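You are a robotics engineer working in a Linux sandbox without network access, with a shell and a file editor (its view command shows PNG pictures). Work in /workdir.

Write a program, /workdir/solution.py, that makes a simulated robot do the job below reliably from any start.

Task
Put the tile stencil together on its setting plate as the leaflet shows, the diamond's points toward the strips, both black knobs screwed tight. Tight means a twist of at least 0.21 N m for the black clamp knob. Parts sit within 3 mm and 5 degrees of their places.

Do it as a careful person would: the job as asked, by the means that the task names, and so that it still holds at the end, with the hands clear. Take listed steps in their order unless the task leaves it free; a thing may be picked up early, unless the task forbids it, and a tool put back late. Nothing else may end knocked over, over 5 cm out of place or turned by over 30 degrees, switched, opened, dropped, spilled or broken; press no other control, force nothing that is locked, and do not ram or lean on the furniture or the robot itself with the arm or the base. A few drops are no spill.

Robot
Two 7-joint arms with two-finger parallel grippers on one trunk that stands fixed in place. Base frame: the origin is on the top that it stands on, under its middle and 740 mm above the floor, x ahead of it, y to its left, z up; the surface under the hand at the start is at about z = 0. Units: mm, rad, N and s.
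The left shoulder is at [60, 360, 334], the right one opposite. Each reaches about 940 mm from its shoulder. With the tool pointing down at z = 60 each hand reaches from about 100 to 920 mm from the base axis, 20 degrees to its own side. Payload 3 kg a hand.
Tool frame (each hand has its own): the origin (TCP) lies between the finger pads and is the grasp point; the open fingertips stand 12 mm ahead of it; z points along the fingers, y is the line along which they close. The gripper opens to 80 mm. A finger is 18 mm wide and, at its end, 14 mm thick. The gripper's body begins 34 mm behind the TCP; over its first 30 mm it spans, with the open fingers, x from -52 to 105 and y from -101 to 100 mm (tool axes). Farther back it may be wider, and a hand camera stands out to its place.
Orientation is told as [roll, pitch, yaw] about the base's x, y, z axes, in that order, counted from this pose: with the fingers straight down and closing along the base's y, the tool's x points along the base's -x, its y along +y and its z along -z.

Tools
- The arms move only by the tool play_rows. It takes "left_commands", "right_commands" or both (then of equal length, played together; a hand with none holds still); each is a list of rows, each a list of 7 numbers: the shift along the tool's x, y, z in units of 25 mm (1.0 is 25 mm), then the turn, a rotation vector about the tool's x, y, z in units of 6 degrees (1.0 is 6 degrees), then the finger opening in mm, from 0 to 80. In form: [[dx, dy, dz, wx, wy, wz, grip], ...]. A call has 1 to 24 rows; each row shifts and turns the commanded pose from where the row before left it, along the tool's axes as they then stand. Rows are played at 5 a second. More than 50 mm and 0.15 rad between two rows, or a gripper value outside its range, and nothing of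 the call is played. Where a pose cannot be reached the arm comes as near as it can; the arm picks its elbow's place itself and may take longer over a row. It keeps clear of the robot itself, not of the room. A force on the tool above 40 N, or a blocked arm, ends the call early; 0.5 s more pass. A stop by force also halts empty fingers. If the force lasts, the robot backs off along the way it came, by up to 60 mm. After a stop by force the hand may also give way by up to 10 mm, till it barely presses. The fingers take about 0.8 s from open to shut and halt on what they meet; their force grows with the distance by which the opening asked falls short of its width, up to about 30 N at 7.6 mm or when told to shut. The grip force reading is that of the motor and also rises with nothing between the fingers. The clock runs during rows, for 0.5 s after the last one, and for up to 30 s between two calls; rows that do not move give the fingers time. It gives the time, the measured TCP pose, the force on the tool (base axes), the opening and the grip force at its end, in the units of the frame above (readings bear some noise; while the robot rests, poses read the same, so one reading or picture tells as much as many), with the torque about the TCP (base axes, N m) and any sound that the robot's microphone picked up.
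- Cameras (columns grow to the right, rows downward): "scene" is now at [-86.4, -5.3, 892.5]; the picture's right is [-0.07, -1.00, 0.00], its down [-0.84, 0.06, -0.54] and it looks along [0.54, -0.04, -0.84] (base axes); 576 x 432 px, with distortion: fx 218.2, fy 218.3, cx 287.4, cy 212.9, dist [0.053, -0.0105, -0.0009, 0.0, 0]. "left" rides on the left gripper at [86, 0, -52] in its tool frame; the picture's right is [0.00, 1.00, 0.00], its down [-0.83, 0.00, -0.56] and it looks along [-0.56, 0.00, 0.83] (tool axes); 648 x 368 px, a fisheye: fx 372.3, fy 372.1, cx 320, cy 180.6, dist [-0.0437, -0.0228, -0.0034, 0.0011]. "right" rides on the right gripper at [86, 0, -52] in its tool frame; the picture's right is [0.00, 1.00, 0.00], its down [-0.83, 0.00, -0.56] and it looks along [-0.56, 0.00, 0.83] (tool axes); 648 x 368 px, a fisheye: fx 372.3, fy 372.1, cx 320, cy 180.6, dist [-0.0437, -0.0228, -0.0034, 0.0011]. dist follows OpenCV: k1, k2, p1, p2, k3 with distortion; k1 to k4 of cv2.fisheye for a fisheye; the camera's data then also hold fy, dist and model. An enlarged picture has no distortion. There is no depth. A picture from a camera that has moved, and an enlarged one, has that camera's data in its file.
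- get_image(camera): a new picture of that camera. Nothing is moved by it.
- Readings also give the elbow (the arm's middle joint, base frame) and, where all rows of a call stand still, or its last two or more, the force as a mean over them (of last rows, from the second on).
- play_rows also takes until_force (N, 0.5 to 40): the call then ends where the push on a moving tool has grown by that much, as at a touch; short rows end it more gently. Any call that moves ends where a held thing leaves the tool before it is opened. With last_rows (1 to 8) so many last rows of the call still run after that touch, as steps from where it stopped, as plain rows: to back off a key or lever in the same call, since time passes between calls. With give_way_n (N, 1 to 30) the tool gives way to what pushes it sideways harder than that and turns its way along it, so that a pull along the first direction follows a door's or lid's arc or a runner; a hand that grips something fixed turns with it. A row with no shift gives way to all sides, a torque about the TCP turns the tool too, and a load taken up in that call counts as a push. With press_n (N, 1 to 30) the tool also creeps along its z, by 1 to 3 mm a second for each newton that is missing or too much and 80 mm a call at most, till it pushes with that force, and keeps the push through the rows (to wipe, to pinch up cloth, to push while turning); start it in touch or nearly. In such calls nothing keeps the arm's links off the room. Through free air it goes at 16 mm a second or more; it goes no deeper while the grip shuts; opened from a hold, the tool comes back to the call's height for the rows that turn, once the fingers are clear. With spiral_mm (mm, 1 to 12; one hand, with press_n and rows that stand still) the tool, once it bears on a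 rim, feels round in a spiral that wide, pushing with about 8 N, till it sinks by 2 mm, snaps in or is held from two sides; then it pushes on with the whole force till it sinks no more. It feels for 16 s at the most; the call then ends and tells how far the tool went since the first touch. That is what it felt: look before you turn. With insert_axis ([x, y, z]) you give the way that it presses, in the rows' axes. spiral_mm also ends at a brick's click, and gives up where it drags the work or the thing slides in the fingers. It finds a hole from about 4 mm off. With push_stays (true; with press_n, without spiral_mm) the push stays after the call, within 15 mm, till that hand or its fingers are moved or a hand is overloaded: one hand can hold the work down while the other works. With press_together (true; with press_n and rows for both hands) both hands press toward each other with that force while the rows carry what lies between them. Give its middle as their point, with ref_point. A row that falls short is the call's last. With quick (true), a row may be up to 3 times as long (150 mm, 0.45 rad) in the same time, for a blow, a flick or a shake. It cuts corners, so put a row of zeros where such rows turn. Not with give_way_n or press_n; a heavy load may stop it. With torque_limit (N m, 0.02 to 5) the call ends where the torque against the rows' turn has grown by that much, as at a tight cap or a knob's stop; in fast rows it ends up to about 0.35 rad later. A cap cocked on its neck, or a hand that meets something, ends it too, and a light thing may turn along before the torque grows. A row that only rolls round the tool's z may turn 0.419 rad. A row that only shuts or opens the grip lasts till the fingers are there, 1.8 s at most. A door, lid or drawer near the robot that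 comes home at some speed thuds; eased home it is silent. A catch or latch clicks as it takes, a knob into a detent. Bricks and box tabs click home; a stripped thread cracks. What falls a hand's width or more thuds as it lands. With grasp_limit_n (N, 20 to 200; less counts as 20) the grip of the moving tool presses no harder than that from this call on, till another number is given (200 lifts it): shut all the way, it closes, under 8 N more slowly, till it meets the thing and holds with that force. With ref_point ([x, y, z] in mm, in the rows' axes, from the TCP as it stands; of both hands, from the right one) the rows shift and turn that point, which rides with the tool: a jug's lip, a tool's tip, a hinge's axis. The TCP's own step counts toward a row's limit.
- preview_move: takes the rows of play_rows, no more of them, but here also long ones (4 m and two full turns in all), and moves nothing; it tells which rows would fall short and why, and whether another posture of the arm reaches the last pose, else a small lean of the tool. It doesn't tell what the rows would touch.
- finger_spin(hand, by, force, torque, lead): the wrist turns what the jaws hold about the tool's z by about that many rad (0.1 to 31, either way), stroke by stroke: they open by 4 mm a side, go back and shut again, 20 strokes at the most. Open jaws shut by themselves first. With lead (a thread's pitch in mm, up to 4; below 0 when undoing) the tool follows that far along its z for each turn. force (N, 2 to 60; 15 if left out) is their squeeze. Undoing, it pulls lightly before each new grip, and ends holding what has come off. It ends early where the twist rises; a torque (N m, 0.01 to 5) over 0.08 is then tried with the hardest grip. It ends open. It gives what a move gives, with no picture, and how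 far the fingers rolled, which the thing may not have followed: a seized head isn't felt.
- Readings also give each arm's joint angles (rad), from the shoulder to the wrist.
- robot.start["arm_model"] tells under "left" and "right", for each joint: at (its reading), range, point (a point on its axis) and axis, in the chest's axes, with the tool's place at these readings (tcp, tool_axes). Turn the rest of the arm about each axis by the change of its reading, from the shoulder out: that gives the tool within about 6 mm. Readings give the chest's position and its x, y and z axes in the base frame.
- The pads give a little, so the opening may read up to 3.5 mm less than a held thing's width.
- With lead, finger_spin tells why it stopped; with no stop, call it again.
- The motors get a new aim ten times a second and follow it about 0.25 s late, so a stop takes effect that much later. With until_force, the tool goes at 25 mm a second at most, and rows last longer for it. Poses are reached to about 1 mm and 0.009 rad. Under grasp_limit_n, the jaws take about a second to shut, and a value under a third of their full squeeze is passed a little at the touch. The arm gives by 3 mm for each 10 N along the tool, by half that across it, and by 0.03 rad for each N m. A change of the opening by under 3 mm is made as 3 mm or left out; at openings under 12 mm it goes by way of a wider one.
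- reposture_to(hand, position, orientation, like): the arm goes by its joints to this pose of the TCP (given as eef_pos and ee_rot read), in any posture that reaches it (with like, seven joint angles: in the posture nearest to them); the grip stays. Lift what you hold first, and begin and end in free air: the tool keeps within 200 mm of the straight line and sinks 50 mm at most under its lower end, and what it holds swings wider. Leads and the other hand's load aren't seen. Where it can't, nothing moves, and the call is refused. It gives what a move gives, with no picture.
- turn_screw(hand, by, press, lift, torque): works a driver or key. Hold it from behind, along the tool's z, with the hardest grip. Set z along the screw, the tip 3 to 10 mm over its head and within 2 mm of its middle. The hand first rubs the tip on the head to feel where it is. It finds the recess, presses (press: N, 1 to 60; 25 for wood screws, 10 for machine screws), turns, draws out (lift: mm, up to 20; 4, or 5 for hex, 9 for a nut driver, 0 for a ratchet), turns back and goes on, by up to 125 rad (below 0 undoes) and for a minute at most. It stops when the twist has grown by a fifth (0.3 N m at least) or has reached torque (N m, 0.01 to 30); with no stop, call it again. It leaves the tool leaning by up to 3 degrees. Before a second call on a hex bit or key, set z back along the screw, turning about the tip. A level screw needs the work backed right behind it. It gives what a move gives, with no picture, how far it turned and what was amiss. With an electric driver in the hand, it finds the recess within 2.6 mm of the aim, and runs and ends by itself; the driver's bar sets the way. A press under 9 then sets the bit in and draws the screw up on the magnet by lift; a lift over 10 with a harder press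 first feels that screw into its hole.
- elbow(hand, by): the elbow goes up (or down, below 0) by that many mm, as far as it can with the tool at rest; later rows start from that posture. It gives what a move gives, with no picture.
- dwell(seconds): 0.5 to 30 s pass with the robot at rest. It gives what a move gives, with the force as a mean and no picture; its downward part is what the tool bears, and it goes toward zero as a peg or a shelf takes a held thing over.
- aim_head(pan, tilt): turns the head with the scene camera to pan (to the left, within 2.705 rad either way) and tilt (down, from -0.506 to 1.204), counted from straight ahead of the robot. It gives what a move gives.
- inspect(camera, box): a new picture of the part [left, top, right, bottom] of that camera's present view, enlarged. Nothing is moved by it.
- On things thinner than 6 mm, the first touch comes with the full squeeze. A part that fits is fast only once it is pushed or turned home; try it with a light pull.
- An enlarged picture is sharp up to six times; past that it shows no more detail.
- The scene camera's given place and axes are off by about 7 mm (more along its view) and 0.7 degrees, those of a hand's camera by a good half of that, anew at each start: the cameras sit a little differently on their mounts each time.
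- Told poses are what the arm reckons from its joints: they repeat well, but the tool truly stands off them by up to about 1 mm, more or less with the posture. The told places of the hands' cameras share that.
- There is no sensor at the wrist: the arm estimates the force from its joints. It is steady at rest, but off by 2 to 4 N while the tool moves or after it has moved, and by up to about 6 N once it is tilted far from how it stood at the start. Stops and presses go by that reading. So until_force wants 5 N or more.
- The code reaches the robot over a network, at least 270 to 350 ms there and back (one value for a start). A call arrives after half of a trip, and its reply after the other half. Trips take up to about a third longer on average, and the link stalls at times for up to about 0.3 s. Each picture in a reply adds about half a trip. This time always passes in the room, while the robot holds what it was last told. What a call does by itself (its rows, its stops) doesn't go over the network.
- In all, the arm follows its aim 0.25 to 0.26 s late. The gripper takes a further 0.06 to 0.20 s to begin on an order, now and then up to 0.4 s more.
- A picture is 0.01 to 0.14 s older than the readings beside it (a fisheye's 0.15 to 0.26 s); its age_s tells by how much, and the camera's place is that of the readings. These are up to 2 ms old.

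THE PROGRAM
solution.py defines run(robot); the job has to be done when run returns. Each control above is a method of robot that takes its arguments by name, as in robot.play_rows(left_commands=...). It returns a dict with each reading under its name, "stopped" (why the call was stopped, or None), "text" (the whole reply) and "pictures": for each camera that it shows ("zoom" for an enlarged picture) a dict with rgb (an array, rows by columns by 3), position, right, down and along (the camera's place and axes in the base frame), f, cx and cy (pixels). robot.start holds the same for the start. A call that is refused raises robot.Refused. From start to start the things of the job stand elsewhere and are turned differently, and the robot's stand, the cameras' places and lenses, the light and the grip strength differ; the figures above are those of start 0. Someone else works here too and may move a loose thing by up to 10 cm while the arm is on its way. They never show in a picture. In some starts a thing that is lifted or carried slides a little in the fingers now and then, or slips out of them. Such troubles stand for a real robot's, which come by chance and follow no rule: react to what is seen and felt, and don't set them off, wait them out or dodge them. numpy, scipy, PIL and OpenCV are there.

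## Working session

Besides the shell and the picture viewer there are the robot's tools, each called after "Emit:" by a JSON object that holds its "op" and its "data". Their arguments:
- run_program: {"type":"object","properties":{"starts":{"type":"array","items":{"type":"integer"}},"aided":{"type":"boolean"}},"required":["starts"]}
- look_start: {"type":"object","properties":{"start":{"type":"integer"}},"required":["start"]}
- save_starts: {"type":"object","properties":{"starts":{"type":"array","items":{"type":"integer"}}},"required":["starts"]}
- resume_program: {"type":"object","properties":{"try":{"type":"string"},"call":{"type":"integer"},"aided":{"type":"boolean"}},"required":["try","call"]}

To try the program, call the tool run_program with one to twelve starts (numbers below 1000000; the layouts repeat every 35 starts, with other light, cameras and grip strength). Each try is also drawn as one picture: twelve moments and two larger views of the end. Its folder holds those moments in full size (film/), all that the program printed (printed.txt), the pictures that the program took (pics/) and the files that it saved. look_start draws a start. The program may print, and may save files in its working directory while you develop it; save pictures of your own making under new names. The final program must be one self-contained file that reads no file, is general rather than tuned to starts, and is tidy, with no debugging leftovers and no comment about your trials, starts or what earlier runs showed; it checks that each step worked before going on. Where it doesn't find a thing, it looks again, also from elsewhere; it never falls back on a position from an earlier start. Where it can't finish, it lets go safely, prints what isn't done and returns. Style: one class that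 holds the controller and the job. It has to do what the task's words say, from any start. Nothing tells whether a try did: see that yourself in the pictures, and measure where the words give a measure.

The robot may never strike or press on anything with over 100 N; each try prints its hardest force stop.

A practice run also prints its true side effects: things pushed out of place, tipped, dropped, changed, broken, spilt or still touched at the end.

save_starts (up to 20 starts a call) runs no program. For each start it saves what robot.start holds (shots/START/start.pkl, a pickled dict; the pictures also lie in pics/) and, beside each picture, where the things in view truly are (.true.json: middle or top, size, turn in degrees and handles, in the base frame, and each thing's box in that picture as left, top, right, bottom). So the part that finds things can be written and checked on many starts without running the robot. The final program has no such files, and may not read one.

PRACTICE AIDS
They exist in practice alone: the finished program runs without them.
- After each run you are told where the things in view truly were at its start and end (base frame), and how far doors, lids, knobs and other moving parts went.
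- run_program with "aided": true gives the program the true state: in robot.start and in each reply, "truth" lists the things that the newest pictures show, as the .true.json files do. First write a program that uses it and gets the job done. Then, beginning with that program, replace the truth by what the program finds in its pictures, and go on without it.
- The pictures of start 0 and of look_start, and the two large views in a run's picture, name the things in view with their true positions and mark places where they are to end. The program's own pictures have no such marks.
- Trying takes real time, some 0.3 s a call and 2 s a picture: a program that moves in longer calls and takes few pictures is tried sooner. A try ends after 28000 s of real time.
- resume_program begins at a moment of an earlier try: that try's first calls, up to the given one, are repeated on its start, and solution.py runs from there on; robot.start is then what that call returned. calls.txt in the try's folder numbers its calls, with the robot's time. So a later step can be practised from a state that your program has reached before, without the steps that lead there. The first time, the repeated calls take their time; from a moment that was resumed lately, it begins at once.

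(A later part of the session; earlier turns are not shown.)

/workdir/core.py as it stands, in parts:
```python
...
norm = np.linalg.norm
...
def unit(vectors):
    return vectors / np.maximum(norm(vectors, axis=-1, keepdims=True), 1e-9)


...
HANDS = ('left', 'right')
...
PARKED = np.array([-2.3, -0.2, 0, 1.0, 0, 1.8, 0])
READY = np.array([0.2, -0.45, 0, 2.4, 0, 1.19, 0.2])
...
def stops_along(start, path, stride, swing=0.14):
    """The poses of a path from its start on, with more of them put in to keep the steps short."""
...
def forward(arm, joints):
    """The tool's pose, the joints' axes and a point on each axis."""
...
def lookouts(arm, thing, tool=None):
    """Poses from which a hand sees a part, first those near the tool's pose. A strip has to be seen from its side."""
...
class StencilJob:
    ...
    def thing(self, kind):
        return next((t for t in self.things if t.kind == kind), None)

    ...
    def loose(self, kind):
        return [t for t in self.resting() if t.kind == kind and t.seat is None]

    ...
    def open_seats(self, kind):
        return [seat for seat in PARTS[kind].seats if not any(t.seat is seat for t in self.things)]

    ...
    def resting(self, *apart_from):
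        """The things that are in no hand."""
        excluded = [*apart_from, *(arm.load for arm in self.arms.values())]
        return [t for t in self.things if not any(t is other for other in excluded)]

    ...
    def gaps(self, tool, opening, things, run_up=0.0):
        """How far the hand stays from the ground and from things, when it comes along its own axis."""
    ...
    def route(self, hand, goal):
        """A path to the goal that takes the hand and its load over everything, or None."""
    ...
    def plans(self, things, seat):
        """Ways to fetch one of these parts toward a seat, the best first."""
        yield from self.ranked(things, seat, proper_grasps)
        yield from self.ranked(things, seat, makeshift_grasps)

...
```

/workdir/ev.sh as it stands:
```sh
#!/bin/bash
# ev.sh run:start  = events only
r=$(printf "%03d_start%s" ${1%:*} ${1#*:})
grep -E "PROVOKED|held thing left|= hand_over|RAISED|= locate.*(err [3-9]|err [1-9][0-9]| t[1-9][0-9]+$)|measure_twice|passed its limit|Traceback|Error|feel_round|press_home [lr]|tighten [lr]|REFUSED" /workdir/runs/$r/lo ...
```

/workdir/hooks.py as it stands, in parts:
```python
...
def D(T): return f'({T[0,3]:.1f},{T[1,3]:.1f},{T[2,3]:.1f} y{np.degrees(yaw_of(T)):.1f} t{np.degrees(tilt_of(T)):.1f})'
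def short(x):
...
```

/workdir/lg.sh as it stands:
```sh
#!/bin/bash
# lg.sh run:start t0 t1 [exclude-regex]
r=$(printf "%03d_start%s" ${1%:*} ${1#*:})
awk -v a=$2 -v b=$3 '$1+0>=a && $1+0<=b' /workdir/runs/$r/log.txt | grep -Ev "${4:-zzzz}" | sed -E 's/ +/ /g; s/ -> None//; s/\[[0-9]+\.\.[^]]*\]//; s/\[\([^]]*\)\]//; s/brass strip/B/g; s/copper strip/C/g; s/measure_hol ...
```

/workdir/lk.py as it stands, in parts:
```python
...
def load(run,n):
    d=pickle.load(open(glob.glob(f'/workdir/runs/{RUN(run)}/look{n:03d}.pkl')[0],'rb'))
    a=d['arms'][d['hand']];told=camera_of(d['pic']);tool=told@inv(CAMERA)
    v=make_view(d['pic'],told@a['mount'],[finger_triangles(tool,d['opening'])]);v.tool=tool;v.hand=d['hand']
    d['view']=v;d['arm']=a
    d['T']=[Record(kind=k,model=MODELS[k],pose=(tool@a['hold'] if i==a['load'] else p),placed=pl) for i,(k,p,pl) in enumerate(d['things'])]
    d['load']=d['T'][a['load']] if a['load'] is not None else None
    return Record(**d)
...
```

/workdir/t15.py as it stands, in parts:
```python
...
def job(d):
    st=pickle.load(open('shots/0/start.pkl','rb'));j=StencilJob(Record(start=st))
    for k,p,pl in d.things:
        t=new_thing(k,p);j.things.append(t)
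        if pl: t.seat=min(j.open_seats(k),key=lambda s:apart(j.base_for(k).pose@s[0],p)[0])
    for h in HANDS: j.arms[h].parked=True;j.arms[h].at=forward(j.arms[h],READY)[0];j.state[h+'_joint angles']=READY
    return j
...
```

```bash
cd /workdir; W=220 ./lg.sh 17:47 735 802 "sightings|observe|install" | cut -c1-200;  W=220 ./lg.sh 17:45 985 1050 "sightings|observe|install" | cut -c1-200
```

```text
 744.4 feel_round left (372.7,122.9,54.8 y96.5 t178.5) -> -2.54 
 744.4 = insert -> True [1.3s]
 746.4 set_grip left 43.00 -> 42.90 
 748.2 confirm diamond(371.4,121.9,26.3 y98.3 t1.5)  left (371.6,123.5,52.3 y98.4 t179.7)
 750.0 travel left (371.5,123.9,127.3 y98.4 t179.7) -> True 
 750.0 look left -> view90 call 404 q[ 0.12 -0.03 0.53 2.76 0.06 0.41 -0.83] F[0.8, 0.8, -1.8] 
 750.0 mb view90 -> True frame(371.9,121.6,18.4 y51.1 t0.1) n1 met 0.66 col 0.90 sh 0.57 
 750.0 measure_in_seat diamond(371.4,121.9,26.3 y98.3 t1.5)  view90 -> there True h-0.6 tw1.8 scores 0.66 0.76 0.76 0.75 0.44 0.24 sh0.91 
 750.0 = confirm -> True 
 750.0 review 
 753.7 travel left (324.5,157.9,200.4 y142.6 t180.0) -> True 
 753.7 look left -> view91 call 407 q[ 0.2 -0.49 0.53 2.9 0.37 0.71 -0.27] F[-1.0, 1.2, -1.1] 
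 753.7 mb view91 -> True frame(371.7,121.4,18.4 y51.1 t0.1) n1 met 0.60 col 0.87 sh 0.69 
 753.7 measure_in_seat B(390.6,106.5,18.4 y-128.9 t0.1)  view91 -> there True h0.1 tw0.0 scores 0.60 0.63 0.63 0.63 0.60 0.63 0.30 0.26 0.25 0.17 0.17 0.18 sh0.85 
 753.7 mb view91 -> True frame(371.7,121.4,18.4 y51.1 t0.1) n1 met 0.60 col 0.87 sh 0.70 
 753.7 measure_in_seat B(353.0,136.4,18.4 y51.1 t0.1)  view91 -> there True h0.5 tw0.0 scores 0.60 0.67 0.67 0.67 0.66 0.67 0.32 0.33 0.42 0.17 0.17 0.15 sh0.62 
 753.7 mb view91 -> True frame(371.7,121.3,18.3 y51.1 t0.1) n1 met 0.60 col 0.87 sh 0.70 
 753.7 measure_in_seat C(386.7,140.0,18.4 y141.1 t0.1)  view91 -> there True h0.0 tw0.0 scores 0.60 0.57 0.57 0.53 0.53 0.58 0.53 0.52 0.58 0.53 0.30 0.30 sh0.88 
 753.7 mb view91 -> True frame(371.7,121.3,18.3 y51.1 t0.1) n1 met 0.60 col 0.87 sh 0.70 
 753.7 measure_in_seat C(356.6,102.7,18.3 y141.1 t0.1)  view91 -> there True h-0.7 tw0.0 scores 0.60 0.60 0.60 0.53 0.53 0.57 0.52 0.52 0.53 0.50 0.38 0.50 sh0.85 
 753.7 mb view91 -> True frame(371.7,121.3,18.3 y51.1 t0.1) n1 met 0.60 col 0.87 sh 0.70 
 753.7 measure_in_seat ring(378.9,53.5,18.3 y66.1 t0.1)  view91 -> there True h-0.2 tw0.0 scores 0.60 0.63 0.63 0.63 0.39 0.18 sh0.69 
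 753.7 mb view91 -> True frame(371.7,121.3,18.3 y51.1 t0.1) n1 met 0.60 col 0.87 sh 0.70 
 753.7 measure_in_seat ring(364.4,189.2,18.3 y21.1 t0.1)  view91 -> there True h-1.2 tw0.0 scores 0.60 0.77 0.77 0.77 0.71 0.31 sh0.82 
 753.7 mb view91 -> True frame(371.7,121.3,18.3 y51.1 t0.1) n1 met 0.60 col 0.87 sh 0.70 
 753.7 measure_in_seat ring(303.8,114.1,18.2 y111.1 t0.1)  view91 -> there True h-1.1 tw0.0 scores 0.60 0.79 0.79 0.77 0.49 0.29 sh0.83 
 753.7 mb view91 -> True frame(371.7,121.3,18.3 y51.1 t0.1) n1 met 0.60 col 0.87 sh 0.70 
 753.7 measure_in_seat ring(439.5,128.6,18.5 y96.1 t0.1)  view91 -> there True h0.0 tw0.0 scores 0.60 0.66 0.66 0.66 0.44 0.18 sh0.69 
 753.7 mb view91 -> True frame(371.7,121.3,18.3 y51.1 t0.1) n1 met 0.60 col 0.87 sh 0.70 
 753.7 measure_in_seat diamond(371.7,121.3,18.3 y96.1 t0.1)  view91 -> there True h-0.6 tw1.7 scores 0.60 0.70 0.70 0.68 0.36 0.12 sh0.80 
 753.7 examine handle 
 753.7 # 409 play_rows stopped in row 14 (left hand): the arm was blocked (hand on something outside); the commanded pose is now the | 
 762.2 travel RAISED Setback('the left arm did not get through: stopped in row 14 (left hand): the arm was blocked (hand on something outside); the commanded pose is now the measured one')
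 762.2 examine RAISED Setback('the left arm did not get through: stopped in row 14 (left hand): the arm was blocked (hand on something outside); the commanded pose is now the measured one')
 762.2 examine handle 
 762.2 # 411 play_rows stopped in row 2 (left hand): the force on the tool passed its limit at 40 N (the readings are from after the | 
 764.4 travel RAISED Setback('the left arm did not get through: stopped in row 2 (left hand): the force on the tool passed its limit at 40 N (the readings are from after the stop); the commanded pose 
 764.4 examine RAISED Setback('the left arm did not get through: stopped in row 2 (left hand): the force on the tool passed its limit at 40 N (the readings are from after the stop); the commanded pose
 764.4 survey 
 771.1 reposture left [-2.3 -0.2 0. 1. 0. 1.8 0. ] 
 772.5 take_stock view board(353.3,100.3,0.0 y-0.1 t0.0); plate(373.1,121.4,12.1 y51.1 t0.1); leaflet(540.1,100.4,0.9 y0.3 t0.7); frame(371.7,121.3,18.3 y51.1 t0.1); B(390.4,106.3,18.4 y-128.9 t0.1); 
 772.5 examine handle 
 788.5 reposture left [ 0.2 -0.45 0. 2.4 0. 1.19 0.2 ] 
 792.3 travel left (569.1,434.4,93.2 y-151.0 t174.2) -> True 
 792.3 look left -> view92 call 422 q[-0.02 0.35 -0.12 2.28 -0.01 0.6 0.38] F[0.9, 0.8, -1.9] 
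 792.3 locate handle(531.1,420.2,17.9 y118.7 t93.8) view92
 801.9 travel left (532.6,457.8,158.7 y95.6 t180.0) -> True 
 801.9 look left -> view93 call 425 q[-0.34 0.1 0.13 2.46 -0.03 0.58 -1.66] F[0.1, 1.4, -2.2] 
 801.9 measure_twice score 0.56 (533.7,422.0,9.3 y-61.1 t9.2)
 801.9 = locate handle(534.2,422.4,7.8 y-61.1 t9.2) TRUE err 1.5 y119 t9 [13.1s]
 801.9 = examine -> handle(534.2,422.4,7.8 y-61.1 t9.2) [16.0s]
 801.9 approach handle(534.2,422.4,7.8 y-61.1 t9.2) 
1002.3 set_grip right 40.50 -> 40.30 
1004.1 confirm knob(351.8,213.9,44.5 y90.4 t0.1)  right (352.4,213.5,69.3 y-179.6 t179.7)
1006.3 travel right (352.8,213.7,144.3 y-179.6 t179.7) -> True 
1006.3 look right -> view89 call 428 q[ 0.99 0.52 0.12 1.84 -0.08 0.78 1.14] F[-0.6, 0.1, -0.2] 
1006.3 mb view89 -> True frame(375.4,128.5,18.4 y105.3 t0.1) n1 met 0.68 col 0.82 sh 0.40 
1006.3 measure_in_seat knob(351.8,213.9,44.5 y90.4 t0.1)  view89 -> there True h0.6 tw0.0 scores 0.68 0.76 0.76 0.76 0.76 0.24 sh0.72 
1006.3 = confirm -> True 
1006.3 examine knob 
1020.2 reposture right [-2.3 -0.2 0. 1. 0. 1.8 0. ] 
1020.2 # 431 reposture_to REFUSED it found no way there; nothing moved
1020.2 reposture RAISED Refused('it found no way there; nothing moved')
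1020.2 travel RAISED Refused('it found no way there; nothing moved')
1020.2 examine RAISED Refused('it found no way there; nothing moved')
1020.2 examine knob 
1027.1 reposture left [ 0.2 -0.45 0. 2.4 0. 1.19 0.2 ] 
1036.2 travel left (253.9,-231.8,106.6 y-50.4 t179.6) -> True 
1036.2 look left -> view90 call 436 q[ 0.79 0.6 0.48 1.93 -0.42 0.71 -2.5 ] F[-0.4, -0.3, 2.0] 
1036.2 locate knob(254.4,-232.2,12.1 y-35.4 t0.4) view90
1036.2 = locate knob(252.6,-230.9,12.2 y132.4 t0.8) TRUE err 1.7 y-107 t0 
1036.2 = examine -> knob(252.6,-230.9,12.2 y132.4 t0.8) [2.3s]
1036.2 approach knob(252.6,-230.9,12.2 y132.4 t0.8) 
1040.0 travel left (253.2,-231.6,76.7 y-47.6 t179.2)  -> True 
1040.0 = approach -> plan[left knob(252.6,-230.9,12.2 y132.4 t0.8) tool(252.7,-231.1,31.7 y-47.6 t179.2) grasp(0.0,0.0,19.5 y180.0 t180.0)] 
1040.0 take plan[left knob(252.6,-230.9,12.2 y132.4 t0.8) tool(252.7,-231.1,31.7 y-47.6 t179.2) grasp(0.0,0.0,19.5 y180.0 t180.0)]
1043.6 feel left (252.7,-231.1,31.7 y-47.6 t179.2) -> 1.93 at(252.7,-231.1,31.7 y-47.6 t179.2) F[-0.3, 0.4, 1.5] 
1045.4 set_grip left 0.00 -> 26.30 
1047.9 look left -> view91 call 443 q[ 0.82 0.65 0.45 1.91 -0.41 0.69 -2.46] F[-0.9, -1.2, 0.2] 
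1047.9 mh view91 hold(1.3,-0.0,20.0 y-180.0 t179.1) world(253.8,-231.7,61.6 y132.2 t0.1) n1 met 0.74 col 0.92 sh 0.65 
1047.9 insert left 
```

```bash
cd /workdir; export OMP_NUM_THREADS=1 OPENBLAS_NUM_THREADS=1; grep -n "handle" runs/017_start47/log.txt | grep -E "observe|take_stock" | sed -E 's/.*(handle\([^)]*\)).*/\1/' | uniq | head; cat > t17.py <<'E'
from t15 import *
from hooks import D
d=load('17:47',91);j=job(d);arm=j.arms['left'];arm.parked=False;arm.at=d.view.tool;j.state['left_joint angles']=[0.2,-0.49,0.53,2.9,0.37,0.71,-0.27]
th=j.loose('handle')[0];print(short(th),short(j.thing('leaflet')))
plan=next(j.plans([th],j.open_seats('handle')[0]));print(short(plan))
for lo in itertools.islice(lookouts(arm,th,plan.tool),1):
    p=j.route('left',lo);print(D(lo))
    for i,s in enumerate(stops_along(arm.at,p,40)): print(i,D(s),np.round(j.gaps(s,80,j.resting()),1))
E
python3 t17.py; sed -n '405,414p' runs/017_start47/calls.txt
```

```text
handle(529.9,420.1,19.0 y117.9 t93.8)
handle(531.1,420.2,17.9 y118.7 t93.8)
handle(529.9,420.1,19.0 y117.9 t93.8) leaflet(540.1,100.4,0.9 y0.3 t0.7)
plan[left handle(529.9,420.1,19.0 y117.9 t93.8) tool(562.7,437.5,18.6 y-148.4 t131.1) grasp(0.0,2.1,37.1 y90.0 t135.0)]
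(613.9,461.5,67.9 y-148.4 t131.1)
0 (324.7,157.5,199.5 y142.2 t179.8) [16. 16.]
1 (324.7,157.5,229.6 y142.2 t179.8) [16. 16.]
2 (324.7,157.5,259.8 y142.2 t179.8) [16. 16.]
3 (324.7,157.5,289.9 y142.2 t179.8) [16. 16.]
4 (324.7,157.5,320.0 y142.2 t179.8) [16. 16.]
5 (347.2,155.6,320.0 y146.3 t176.3) [16. 16.]
6 (372.1,157.5,320.0 y150.4 t172.5) [16. 16.]
7 (399.1,163.5,320.0 y154.6 t168.7) [16. 16.]
8 (427.2,173.8,320.0 y158.8 t165.0) [16. 16.]
9 (455.8,188.5,320.0 y163.0 t161.4) [16. 16.]
10 (484.1,207.4,320.0 y167.4 t157.8) [16. 16.]
11 (511.1,230.3,320.0 y171.9 t154.3) [16. 16.]
12 (536.1,256.8,320.0 y176.5 t150.9) [16. 16.]
13 (558.6,286.6,320.0 y-178.6 t147.5) [16. 16.]
14 (577.7,319.0,320.0 y-173.4 t144.2) [16. 16.]
15 (593.1,353.4,320.0 y-167.9 t140.9) [16. 16.]
16 (604.4,389.1,320.0 y-162.0 t137.6) [16. 16.]
17 (611.3,425.4,320.0 y-155.5 t134.4) [16. 16.]
18 (613.9,461.5,320.0 y-148.4 t131.1) [16. 16.]
19 (613.9,461.5,284.0 y-148.4 t131.1) [16. 16.]
20 (613.9,461.5,248.0 y-148.4 t131.1) [16. 16.]
21 (613.9,461.5,212.0 y-148.4 t131.1) [16. 16.]
22 (613.9,461.5,176.0 y-148.4 t131.1) [16. 16.]
23 (613.9,461.5,140.0 y-148.4 t131.1) [16. 16.]
24 (613.9,461.5,104.0 y-148.4 t131.1) [16. 16.]
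25 (613.9,461.5,67.9 y-148.4 t131.1) [16. 16.]
405 751.1 s preview_move
406 753.7 s play_rows
407 754.0 s get_image
408 757.9 s preview_move
409 762.2 s play_rows
410 763.1 s preview_move
411 764.4 s play_rows
412 766.2 s play_rows
413 771.1 s reposture_to
414 772.5 s aim_head
```

```bash
cd /workdir; ls runs/017_start47/ | grep -v look; ls runs/017_start47/film; ls runs/017_start47/pics | grep scene | head
```

```text
calls.txt
film
film.png
log.txt
pics
printed.txt
solution.py
00_0s.png
01_35s.png
02_84s.png
03_123s.png
04_201s.png
05_315s.png
06_433s.png
07_666s.png
08_773s.png
09_904s.png
10_1153s.png
11_1358s.png
000_scene.json
000_scene.png
008_scene.json
008_scene.png
464_scene.json
464_scene.png
```

```bash
cd /workdir; python3 -c "
import cv2,numpy as np
a=[cv2.imread('runs/017_start47/'+p) for p in ('film/00_0s.png','film/07_666s.png','film/08_773s.png','pics/000_scene.png')]
print([x.shape for x in a])
a=[cv2.resize(x,(640,480)) for x in a]
cv2.imwrite('v/a.png',np.vstack([np.hstack(a[:2]),np.hstack(a[2:])]))"
```

```text
[(400, 640, 3), (400, 640, 3), (400, 640, 3), (432, 576, 3)]
```

View /workdir/v/a.png

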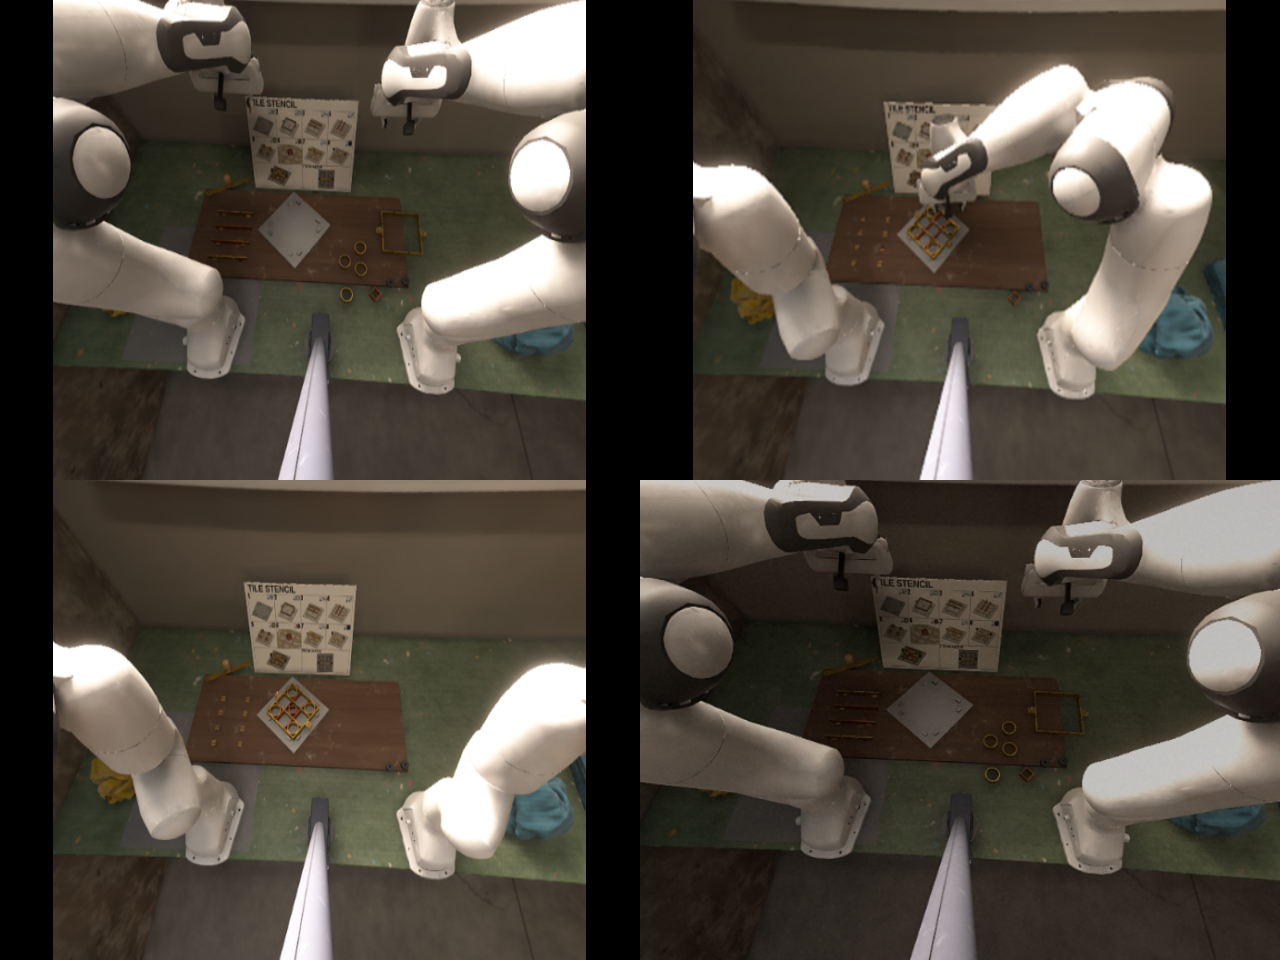

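```bash
cd /workdir; ls shots | tr '\n' ' '; python3 -c "
import cv2,numpy as np,glob
ims=[]
for r in sorted(glob.glob('runs/01[567]_start*')):
    f=sorted(glob.glob(r+'/film/*.png'))
    im=cv2.imread(f[-1])[:,53:587];im=cv2.resize(im,(320,240),interpolation=cv2.INTER_AREA);im=(255*(im/255.)**0.7).astype('uint8');cv2.putText(im,r[5:],(4,232),0,.5,(0,255,255),1);ims.append(im)
ims=ims[-20:]
while len(ims)%5: ims.append(ims[0]*0)
cv2.imwrite('v/a.png',np.vstack([np.hstack(ims[i:i+5]) for i in range(0,len(ims),5)]))"
```

```text
0 1 10 11 12 13 14 15 16 17 18 19 2 20 21 22 23 24 3 4 5 6 7 8 9 
```

View /workdir/v/a.png

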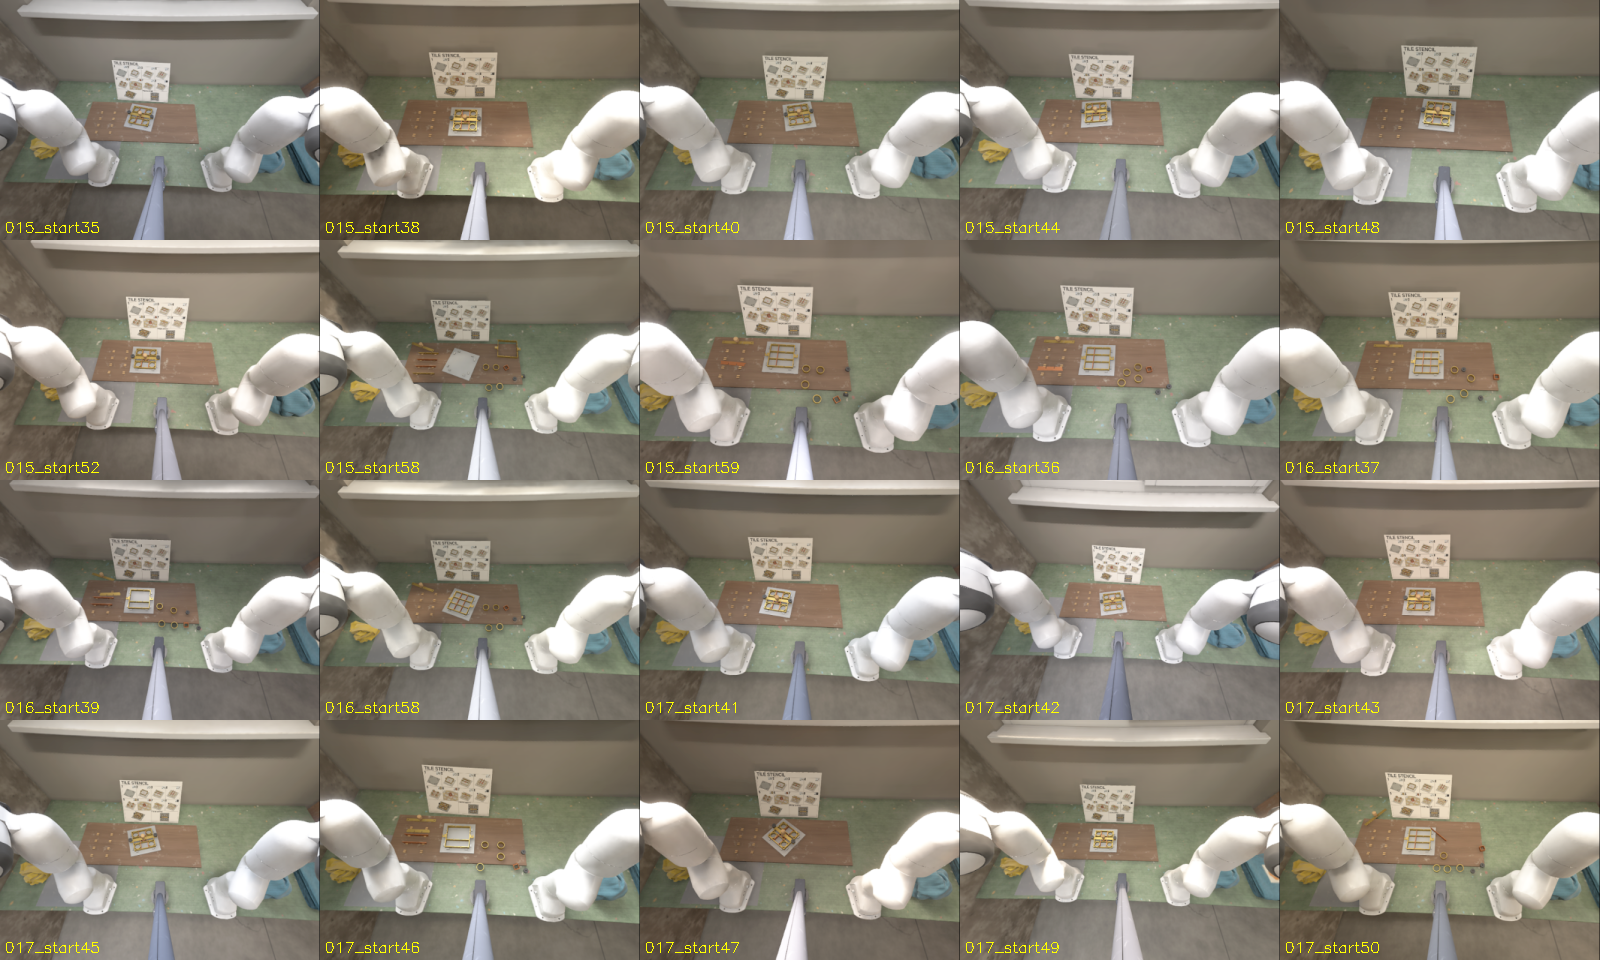

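```bash
cd /workdir; export OMP_NUM_THREADS=1 OPENBLAS_NUM_THREADS=1; cat > t18.py <<'E'
from t15 import *
from hooks import D
d=load('17:47',91);j=job(d)
for h in HANDS:
    arm=j.arms[h];print(h,arm.axes[0],arm.limits.T)
    a,b=forward(arm,READY)[0][:3,3],forward(arm,PARKED)[0][:3,3]
    for s in np.linspace(0,1,9):
        T,ax,pts=forward(arm,READY+s*(PARKED-READY));p=T[:3,3];u=unit(b-a)
        print(D(T),'dev %.0f'%norm(np.cross(p-a,u)),'wrist',pts[5].round())
E
python3 t18.py; grep -h "reposture" runs/017_start4[0-9]/log.txt runs/016*/log.txt | grep -c "PARKED\|\[-2.3"; for s in 41 42 43; do awk '$4=="reposture_to"{printf "%.1f ", $2-p} {p=$2}' runs/017_start$s/calls.txt; echo; done
```

```text
left [ 0.  0. -1.] [[-2.86 -1.73 -2.86  0.1  -2.86 -0.58 -3.65]
 [ 2.86  1.73  2.86  3.04  2.86  3.12  2.08]]
(464.1,278.1,382.0 y-180.0 t179.9) dev 0 wrist [378. 296. 589.]
(498.7,409.6,446.4 y-163.5 t176.0) dev 136 wrist [397. 398. 647.]
(481.0,550.6,511.6 y-147.0 t172.2) dev 249 wrist [376. 503. 705.]
(411.0,679.0,576.4 y-130.4 t168.3) dev 323 wrist [316. 593. 761.]
(297.8,774.8,639.6 y-113.9 t164.4) dev 348 wrist [228. 653. 815.]
(157.9,823.6,700.0 y-97.4 t160.6) dev 320 wrist [127. 675. 866.]
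(11.8,819.5,756.7 y-80.9 t156.7) dev 244 wrist [ 29. 658. 912.]
(-119.5,765.2,808.6 y-64.5 t152.8) dev 132 wrist [-50. 607. 953.]
(-218.7,671.8,854.7 y-48.2 t149.0) dev 0 wrist [-97. 536. 987.]
right [0. 0. 1.] [[-2.86 -1.73 -2.86  0.1  -2.86 -0.58 -3.65]
 [ 2.86  1.73  2.86  3.04  2.86  3.12  2.08]]
(464.0,-278.1,382.0 y180.0 t179.9) dev 0 wrist [ 377. -296.  589.]
(498.6,-409.6,446.4 y163.5 t176.0) dev 136 wrist [ 397. -398.  647.]
(480.9,-550.6,511.5 y147.0 t172.2) dev 249 wrist [ 376. -503.  705.]
(410.9,-679.0,576.3 y130.4 t168.3) dev 323 wrist [ 316. -593.  761.]
(297.7,-774.7,639.5 y113.9 t164.4) dev 348 wrist [ 228. -653.  815.]
(157.8,-823.6,699.9 y97.4 t160.6) dev 320 wrist [ 126. -675.  866.]
(11.8,-819.5,756.6 y80.9 t156.7) dev 244 wrist [  29. -658.  912.]
(-119.5,-765.2,808.5 y64.5 t152.8) dev 132 wrist [ -50. -607.  953.]
(-218.7,-671.8,854.6 y48.2 t149.0) dev 0 wrist [ -97. -536.  987.]
93
5.2 5.0 7.1 5.0 6.2 6.9 4.7 4.7 
6.0 4.7 7.8 5.3 4.9 6.3 5.8 4.9 
5.2 4.9 7.0 5.1 5.6 6.4 4.9 5.0 19.9 4.9 5.6 4.1 
```

```bash
cd /workdir; for s in 41 42 43 49; do echo == $s; ./ev.sh 17:$s; done; W=220 ./lg.sh 17:47 850 866 "sightings|observe|install" | cut -c1-200
```

```text
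== 41
 158 # 67  row 7 (right hand): the held thing left the tool
 160 take ('the right arm did not get through: stopped in row 7 (right hand): the held thing left the tool
 242 ## PROVOKED slip B (378,158,60 y-97 t0)
 261 measure_twice score 0.76 (375,160,25 y84 t6)
 278 measure_twice score 0.76 (375,160,25 y84 t6)
 287 press_home left B(376,159,23 y83 t4) (377,159,18 y82 t0)
 304 press_home left B(376,159,23 y82 t3) (377,159,19 y82 t0)
 320 press_home left B(376,159,23 y83 t4) (377,159,18 y82 t0)
1028 approach ('found no way to take the knob')
== 42
 300 ## PROVOKED slip C (325,85,54 y10 t0)
 317 measure_twice score 0.77 (325,84,18 y10 t1)
 329 measure_twice score 0.76 (325,84,18 y10 t1)
 529 install ('the ring did not go home')
 540 measure_twice score 0.82 (291,5,17 y-177 t0)
== 43
 328 ## PROVOKED slip C (303,427,46 y89 t0)
 332 take ('the left arm did not get through: the held thing left the tool')
 372 # 188  row 10 (left hand): the held thing left the tool
 428 measure_twice score 0.71 (373,313,20 y45 t91)
 454 ## PROVOKED slip C (411,242,127 y10 t88)
 458 hand_over ('the right arm did not get through: the held thing left the tool')
 471 measure_twice score 0.55 (407,269,30 y32 t88)
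 544 = hand_over -> left 
 759 ## PROVOKED slip ring (194,34,54 y88 t1)
 867 # 460  row 3 (left hand): the held thing left the tool
== 49
 418 ## PROVOKED slip ring (343,-60,61 y-66 t21)
 937 # 408 finger_spin the force on the tool passed its limit at 40 N (the readings are from after the stop)
 966 tighten right knob(352,238,44 y64 t0) (352,238,44 y59 t0)
 853.5 travel left (192.1,-253.4,106.5 y48.5 t176.1) -> True 
 853.5 look left -> view99 call 450 q[ 0.96 0.62 0.43 1.85 -0.38 0.82 -0.69] F[1.2, 0.6, -2.0] 
 853.5 locate knob(193.4,-247.1,12.2 y78.5 t3.9) view99
 853.5 = locate knob(194.0,-249.8,12.0 y-78.7 t1.0) TRUE err 0.8 y169 t0 
 853.5 = examine -> knob(194.0,-249.8,12.0 y-78.7 t1.0) [3.6s]
 853.5 approach knob(194.0,-249.8,12.0 y-78.7 t1.0) 
 858.0 travel left (193.7,-248.7,76.5 y41.3 t179.0)  -> True 
 858.0 = approach -> plan[left knob(194.0,-249.8,12.0 y-78.7 t1.0) tool(193.9,-249.4,31.5 y41.3 t179.0) grasp(0.0,0.0,19.5 y120.0 t180.0)] 
 858.0 take plan[left knob(194.0,-249.8,12.0 y-78.7 t1.0) tool(193.9,-249.4,31.5 y41.3 t179.0) grasp(0.0,0.0,19.5 y120.0 t180.0)]
 861.6 feel left (193.9,-249.4,31.5 y41.3 t179.0) -> 1.72 at(193.9,-249.4,31.5 y41.3 t179.0) F[0.2, 2.3, -2.2] 
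 863.5 set_grip left 0.00 -> 0.00 
 863.5 take RAISED Setback('the fingers missed the knob')
 864.9 set_grip left 0.00 -> 0.00 
```

```bash
cd /workdir; W=220 ./lg.sh 17:41 278 345 "sightings|observe|install|travel| mb " | cut -c1-170; echo;  W=220 ./lg.sh 17:41 1005 1075 "sightings|observe|install" | cut -c1-170 | uniq -f 4 | head -30; echo; W=220 ./lg.sh 17:42 515 560 "sightings|observe|install|travel| mb " | cut -c1-170; echo; W=330 ./lg.sh 17:49 925 990 "sightings|observe|install|travel| mb "
```

```text
 278.6 look left -> view29 call 129 q[ 0.3 -0.25 0.37 2.87 0.18 0.52 0.74] F[0.1, 0.7, -0.5] 
 278.6 measure_twice score 0.76 (375.7,160.0,25.5 y84.3 t6.1)
 278.6 = locate B(375.7,160.0,25.5 y84.3 t6.1) TRUE err 0.8 y-95 t6 [6.4s]
 278.6 = examine -> B(375.7,160.0,25.5 y84.3 t6.1) [6.6s]
 278.6 confirm B(375.7,160.0,25.5 y84.3 t6.1) 
 287.6 look left -> view30 call 132 q[ 0.4 -0.26 0.19 2.9 0.11 0.5 -0.08] F[-0.8, -0.6, -0.7] 
 287.6 mb view30 -> True frame(353.5,162.5,18.8 y-97.7 t0.1) n1 met 0.73 col 0.87 sh 0.88 
 287.6 measure_in_seat B(375.7,160.0,25.5 y84.3 t6.1)  view30 -> there True h10.2 tw0.0 scores 0.73 0.58 0.57 0.65 0.57 0.65 0.66 0.50 0.66 0.26 0.12 0.13 sh0.99 
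 287.6 press_home left B(376.6,159.9,23.5 y83.2 t4.3) (377.3,159.3,18.9 y82.3 t0.1)
 294.4 # 135 play_rows stopped in row 7 (left hand): the force on the tool changed by as much as was asked; the commanded pose now li | 
 296.7 feel left (377.2,159.3,49.9 y-7.7 t179.9) 12.00 -> 14.39 at(378.5,159.5,64.2 y-7.7 t179.6) F[0.5, 0.2, 3.5] 
 298.3 = press_home -> False 
 304.2 look left -> view31 call 139 q[ 0.34 -0.26 0.27 2.9 0.15 0.49 -0.11] F[-1.5, 0.4, -1.5] 
 304.2 mb view31 -> True frame(353.3,162.3,18.9 y-97.7 t0.2) n1 met 0.73 col 0.88 sh 0.88 
 304.2 measure_in_seat B(376.6,159.9,23.5 y83.2 t4.3)  view31 -> there True h9.3 tw0.0 scores 0.73 0.58 0.58 0.63 0.58 0.65 0.64 0.46 0.66 0.19 0.12 0.14 sh0.99 
 304.2 press_home left B(376.7,159.9,23.3 y82.9 t3.9) (377.1,159.1,19.0 y82.3 t0.2)
 311.1 # 142 play_rows stopped in row 7 (left hand): the force on the tool changed by as much as was asked; the commanded pose now li | 
 313.4 feel left (377.0,159.1,50.0 y-7.7 t179.8) 12.00 -> 14.08 at(378.3,159.5,64.0 y-7.9 t179.6) F[-0.5, 1.3, 3.9] 
 314.8 = press_home -> False 
 320.8 look left -> view32 call 146 q[ 0.29 -0.26 0.32 2.9 0.19 0.48 -0.13] F[-1.0, 0.0, -1.1] 
 320.8 mb view32 -> True frame(353.5,162.5,18.7 y-97.7 t0.2) n1 met 0.74 col 0.89 sh 0.88 
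 320.8 measure_in_seat B(376.7,159.9,23.3 y82.9 t3.9)  view32 -> there True h10.9 tw0.0 scores 0.74 0.64 0.64 0.65 0.58 0.65 0.66 0.49 0.66 0.17 0.09 0.16 sh0.99 
 320.8 press_home left B(376.4,159.3,23.5 y83.6 t4.8) (377.3,159.3,18.8 y82.3 t0.2)
 327.8 # 149 play_rows stopped in row 7 (left hand): the force on the tool changed by as much as was asked; the commanded pose now li | 
 330.0 feel left (377.2,159.2,49.8 y-7.7 t179.8) 12.00 -> 14.34 at(377.4,159.3,64.1 y-7.5 t179.7) F[-1.1, -0.6, 3.2] 
 331.6 = press_home -> False 
 337.6 look left -> view33 call 153 q[ 0.26 -0.26 0.36 2.9 0.21 0.5 -0.15] F[-1.4, 0.2, -1.6] 
 337.6 mb view33 -> True frame(353.7,162.7,18.8 y-97.7 t0.2) n1 met 0.73 col 0.88 sh 0.89 
 337.6 measure_in_seat B(376.4,159.3,23.5 y83.6 t4.8)  view33 -> there True h8.3 tw0.0 scores 0.73 0.58 0.58 0.58 0.58 0.63 0.63 0.50 0.63 0.27 0.09 0.13 sh0.98 
 337.6 = confirm -> False [2.1s]
 337.6 approach B(377.2,160.4,22.9 y82.7 t3.4) 
 342.2 = approach -> plan[left B(377.2,160.4,22.9 y82.7 t3.4) tool(377.6,163.0,44.6 y82.7 t176.6) grasp(4.0,-0.0,21.5 y-0.0 t180.0)] 
 342.2 take plan[left B(377.2,160.4,22.9 y82.7 t3.4) tool(377.6,163.0,44.6 y82.7 t176.6) grasp(4.0,-0.0,21.5 y-0.0 t180.0)]

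1007.5 set_grip left 40.50 -> 40.50 
1009.4 confirm knob(341.6,74.6,44.9 y-82.7 t0.3)  left (342.8,75.1,69.3 y-172.5 t179.6)
1016.5 travel left (342.3,74.9,144.3 y-172.5 t179.6) -> True 
1016.5 look left -> view100 call 461 q[-0.5 -0.23 1.37 2.71 0.45 0.53 0.6 ] F[-1.0, -1.3, -1.4] 
1016.5 mb view100 -> True frame(353.4,161.7,19.1 y-97.6 t0.2) n1 met 0.69 col 0.84 sh 0.47 
1016.5 measure_in_seat knob(341.6,74.6,44.9 y-82.7 t0.3)  view100 -> there True h0.3 tw0.0 scores 0.69 0.72 0.73 0.71 0.22 0.21 sh0.73 
1016.5 = confirm -> True 
1016.5 examine knob 
1028.3 travel left (131.5,-168.4,94.4 y102.3 t179.8) -> True 
1028.3 look left -> view101 call 464 q[-1.03 -0.46 2.51 2.26 0.52 0.56 -0.29] F[-1.4, 0.5, -0.7] 
1028.3 locate knob(131.7,-168.7,-0.1 y-62.7 t0.2) view101
1028.3 = locate knob(131.3,-167.9,0.0 y139.2 t0.1) TRUE err 0.8 y117 t0 
1028.3 = examine -> knob(131.3,-167.9,0.0 y139.2 t0.1) [7.8s]
1028.3 approach knob(131.3,-167.9,0.0 y139.2 t0.1) 
1028.3 # 465 preview left hand would fall short: row 3, 4, 5, 6 (row 3: the arm would meet the robot's body; short by 18.0 mm and 0.07 rad; another posture of the arm rea
1028.3 travel left (131.4,-168.0,64.5 y109.2 t179.9)  -> False 
1028.3 # 466 preview left hand would fall short: row 3, 4, 5, 6 (row 3: the arm would meet the robot's body; short by 18.0 mm and 0.07 rad; another posture of the arm rea
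1028.3 travel left (131.4,-168.0,64.5 y94.2 t179.9)  -> False 
1028.3 # 467 preview left hand would fall short: row 3, 4, 5, 6 (row 3: the arm would meet the robot's body; short by 19.0 mm and 0.07 rad; another posture of the arm rea
1028.3 travel left (131.4,-168.0,64.5 y79.2 t179.9)  -> False 
1028.3 # 468 preview left hand would fall short: row 3, 4, 5, 6 (row 3: the arm would meet the robot's body; short by 19.0 mm and 0.087 rad; another posture of the arm re
1028.3 travel left (131.4,-168.0,64.5 y64.2 t179.9)  -> False 
1028.3 # 469 preview left hand would fall short: row 3, 4, 5, 6 (row 3: the arm would meet the robot's body; short by 19.0 mm and 0.087 rad; another posture of the arm re
1028.3 travel left (131.4,-168.0,64.5 y49.2 t179.9)  -> False 
1028.3 # 470 preview left hand would fall short: row 3, 4, 5, 6, 7 (row 3: the arm would meet the robot's body; short by 19.0 mm and 0.105 rad; another posture of the arm
1028.3 travel left (131.4,-168.0,64.5 y34.2 t179.9)  -> False 
1028.3 # 471 preview left hand would fall short: row 3, 4, 5, 6 (row 3: the arm would meet the robot's body; short by 18.0 mm and 0.07 rad; another posture of the arm rea
1028.3 travel left (131.4,-168.0,68.5 y109.2 t179.9)  -> False 
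1028.3 # 472 preview left hand would fall short: row 3, 4, 5, 6 (row 3: the arm would meet the robot's body; short by 19.0 mm and 0.07 rad; another posture of the arm rea
1028.3 travel left (131.4,-168.0,68.5 y94.2 t179.9)  -> False 

 519.9 line_up right (-48.2,48.2,0.0 y90.0 t0.0)
 519.9 look right -> view64 call 275 q[ 1.28 0.45 -0.39 2.17 0.47 1.2 0.09] F[0.7, -1.5, -0.7] 
 519.9 mh view64 hold(-12.5,-0.6,23.4 y18.5 t143.0) world(291.0,4.7,60.4 y-169.1 t0.1) n1 met 0.59 col 0.88 sh 1.00 
 519.9 mb view64 -> True frame(329.7,61.6,18.8 y100.8 t0.1) n1 met 0.68 col 0.91 sh 0.13 
 522.4 look right -> view65 call 277 q[ 1.26 0.49 -0.37 2.16 0.49 1.18 0.07] F[-0.2, -0.7, 0.0] 
 522.4 mh view65 hold(-12.5,-0.6,23.4 y18.5 t142.8) world(292.0,5.3,43.5 y-169.1 t0.3) n1 met 0.57 col 0.91 sh 1.00 
 522.4 mb view65 -> True frame(330.0,61.6,19.0 y100.8 t0.1) n1 met 0.73 col 0.91 sh 0.13 
 522.4 = line_up -> True 
 524.4 feel right (295.5,6.5,58.4 y-152.6 t142.9) -> 0.47 at(295.5,6.5,58.4 y-152.6 t142.9) F[0.8, -0.1, -0.1] 
 524.4 = insert -> True 
 526.1 set_grip right 56.20 -> 56.10 
 528.0 confirm ring(291.7,5.1,32.2 y91.6 t0.1)  right (295.5,6.5,58.4 y-152.6 t142.9)
 529.8 look right -> view66 call 283 q[ 1.24 0.48 -0.41 2.02 0.45 1.34 0.09] F[-0.3, -1.1, -1.9] 
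 529.8 mb view66 -> True frame(329.9,61.4,18.8 y100.9 t0.1) n1 met 0.63 col 0.67 sh 0.37 
 529.8 measure_in_seat ring(291.7,5.1,32.2 y91.6 t0.1)  view66 -> there False h-1.1 tw0.0 scores 0.53 0.27 0.26 0.26 0.26 0.26 sh0.99 
 529.8 = confirm -> False 
 529.8 examine ring 
 535.3 look right -> view67 call 286 q[ 1.51 0.06 -0.5 2.63 0.06 0.46 0.67] F[0.0, 0.3, -0.4] 
 535.3 locate ring(291.7,5.1,32.2 y91.6 t0.1) view67
 540.6 look right -> view68 call 289 q[ 1.36 0.04 -0.38 2.66 0.03 0.44 -0.84] F[0.5, 1.1, -0.4] 
 540.6 measure_twice score 0.82 (291.0,5.1,17.9 y-177.7 t0.4)
 540.6 = locate ring(291.0,5.1,17.9 y-146.3 t0.4) TRUE err 0.2 y-100 t0 [4.2s]
 540.6 = examine -> ring(291.0,5.1,17.9 y-146.3 t0.4) [6.3s]
 540.6 confirm ring(291.0,5.1,17.9 y-146.3 t0.4) 
 547.8 look right -> view69 call 292 q[ 1.38 0.03 -0.36 2.68 0.03 0.44 -0.02] F[1.0, 0.0, -0.5] 
 547.8 mb view69 -> True frame(329.4,61.3,18.6 y100.8 t0.1) n1 met 0.55 col 0.81 sh 0.58 
 547.8 measure_in_seat ring(291.0,5.1,17.9 y-146.3 t0.4)  view69 -> there True h-0.5 tw0.0 scores 0.55 0.82 0.82 0.82 0.31 0.31 sh0.82 
 547.8 = confirm -> True 
 547.8 examine ring 

 937.9 # 408 finger_spin the force on the tool passed its limit at 40 N (the readings are from after the stop); the commanded pose is n | 
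 954.8 set_grip left 40.50 -> 40.00 
 956.6 confirm knob(352.5,238.4,44.5 y60.1 t0.3)  left (355.2,238.2,69.9 y180.0 t179.3)
 966.9 look left -> view90 call 415 q[-0.05 -0.34 0.56 2.97 0.34 0.48 0.17] F[1.0, -0.1, -0.7] 
 966.9 mb view90 -> True frame(352.8,150.8,18.6 y89.9 t0.3) n1 met 0.67 col 0.89 sh 0.43 
 966.9 measure_in_seat knob(352.5,238.4,44.5 y60.1 t0.3)  view90 -> there True h0.4 tw0.0 scores 0.67 0.77 0.77 0.76 0.34 0.33 sh0.73 
 966.9 tighten right knob(352.8,238.7,44.7 y64.8 t0.6) (352.9,238.8,44.4 y59.9 t0.3)
 974.4 reposture left [-2.3 -0.2 0. 1. 0. 1.8 0. ] 
 980.0 reposture right [ 0.2 -0.45 0. 2.4 0. 1.19 0.2 ] 
```

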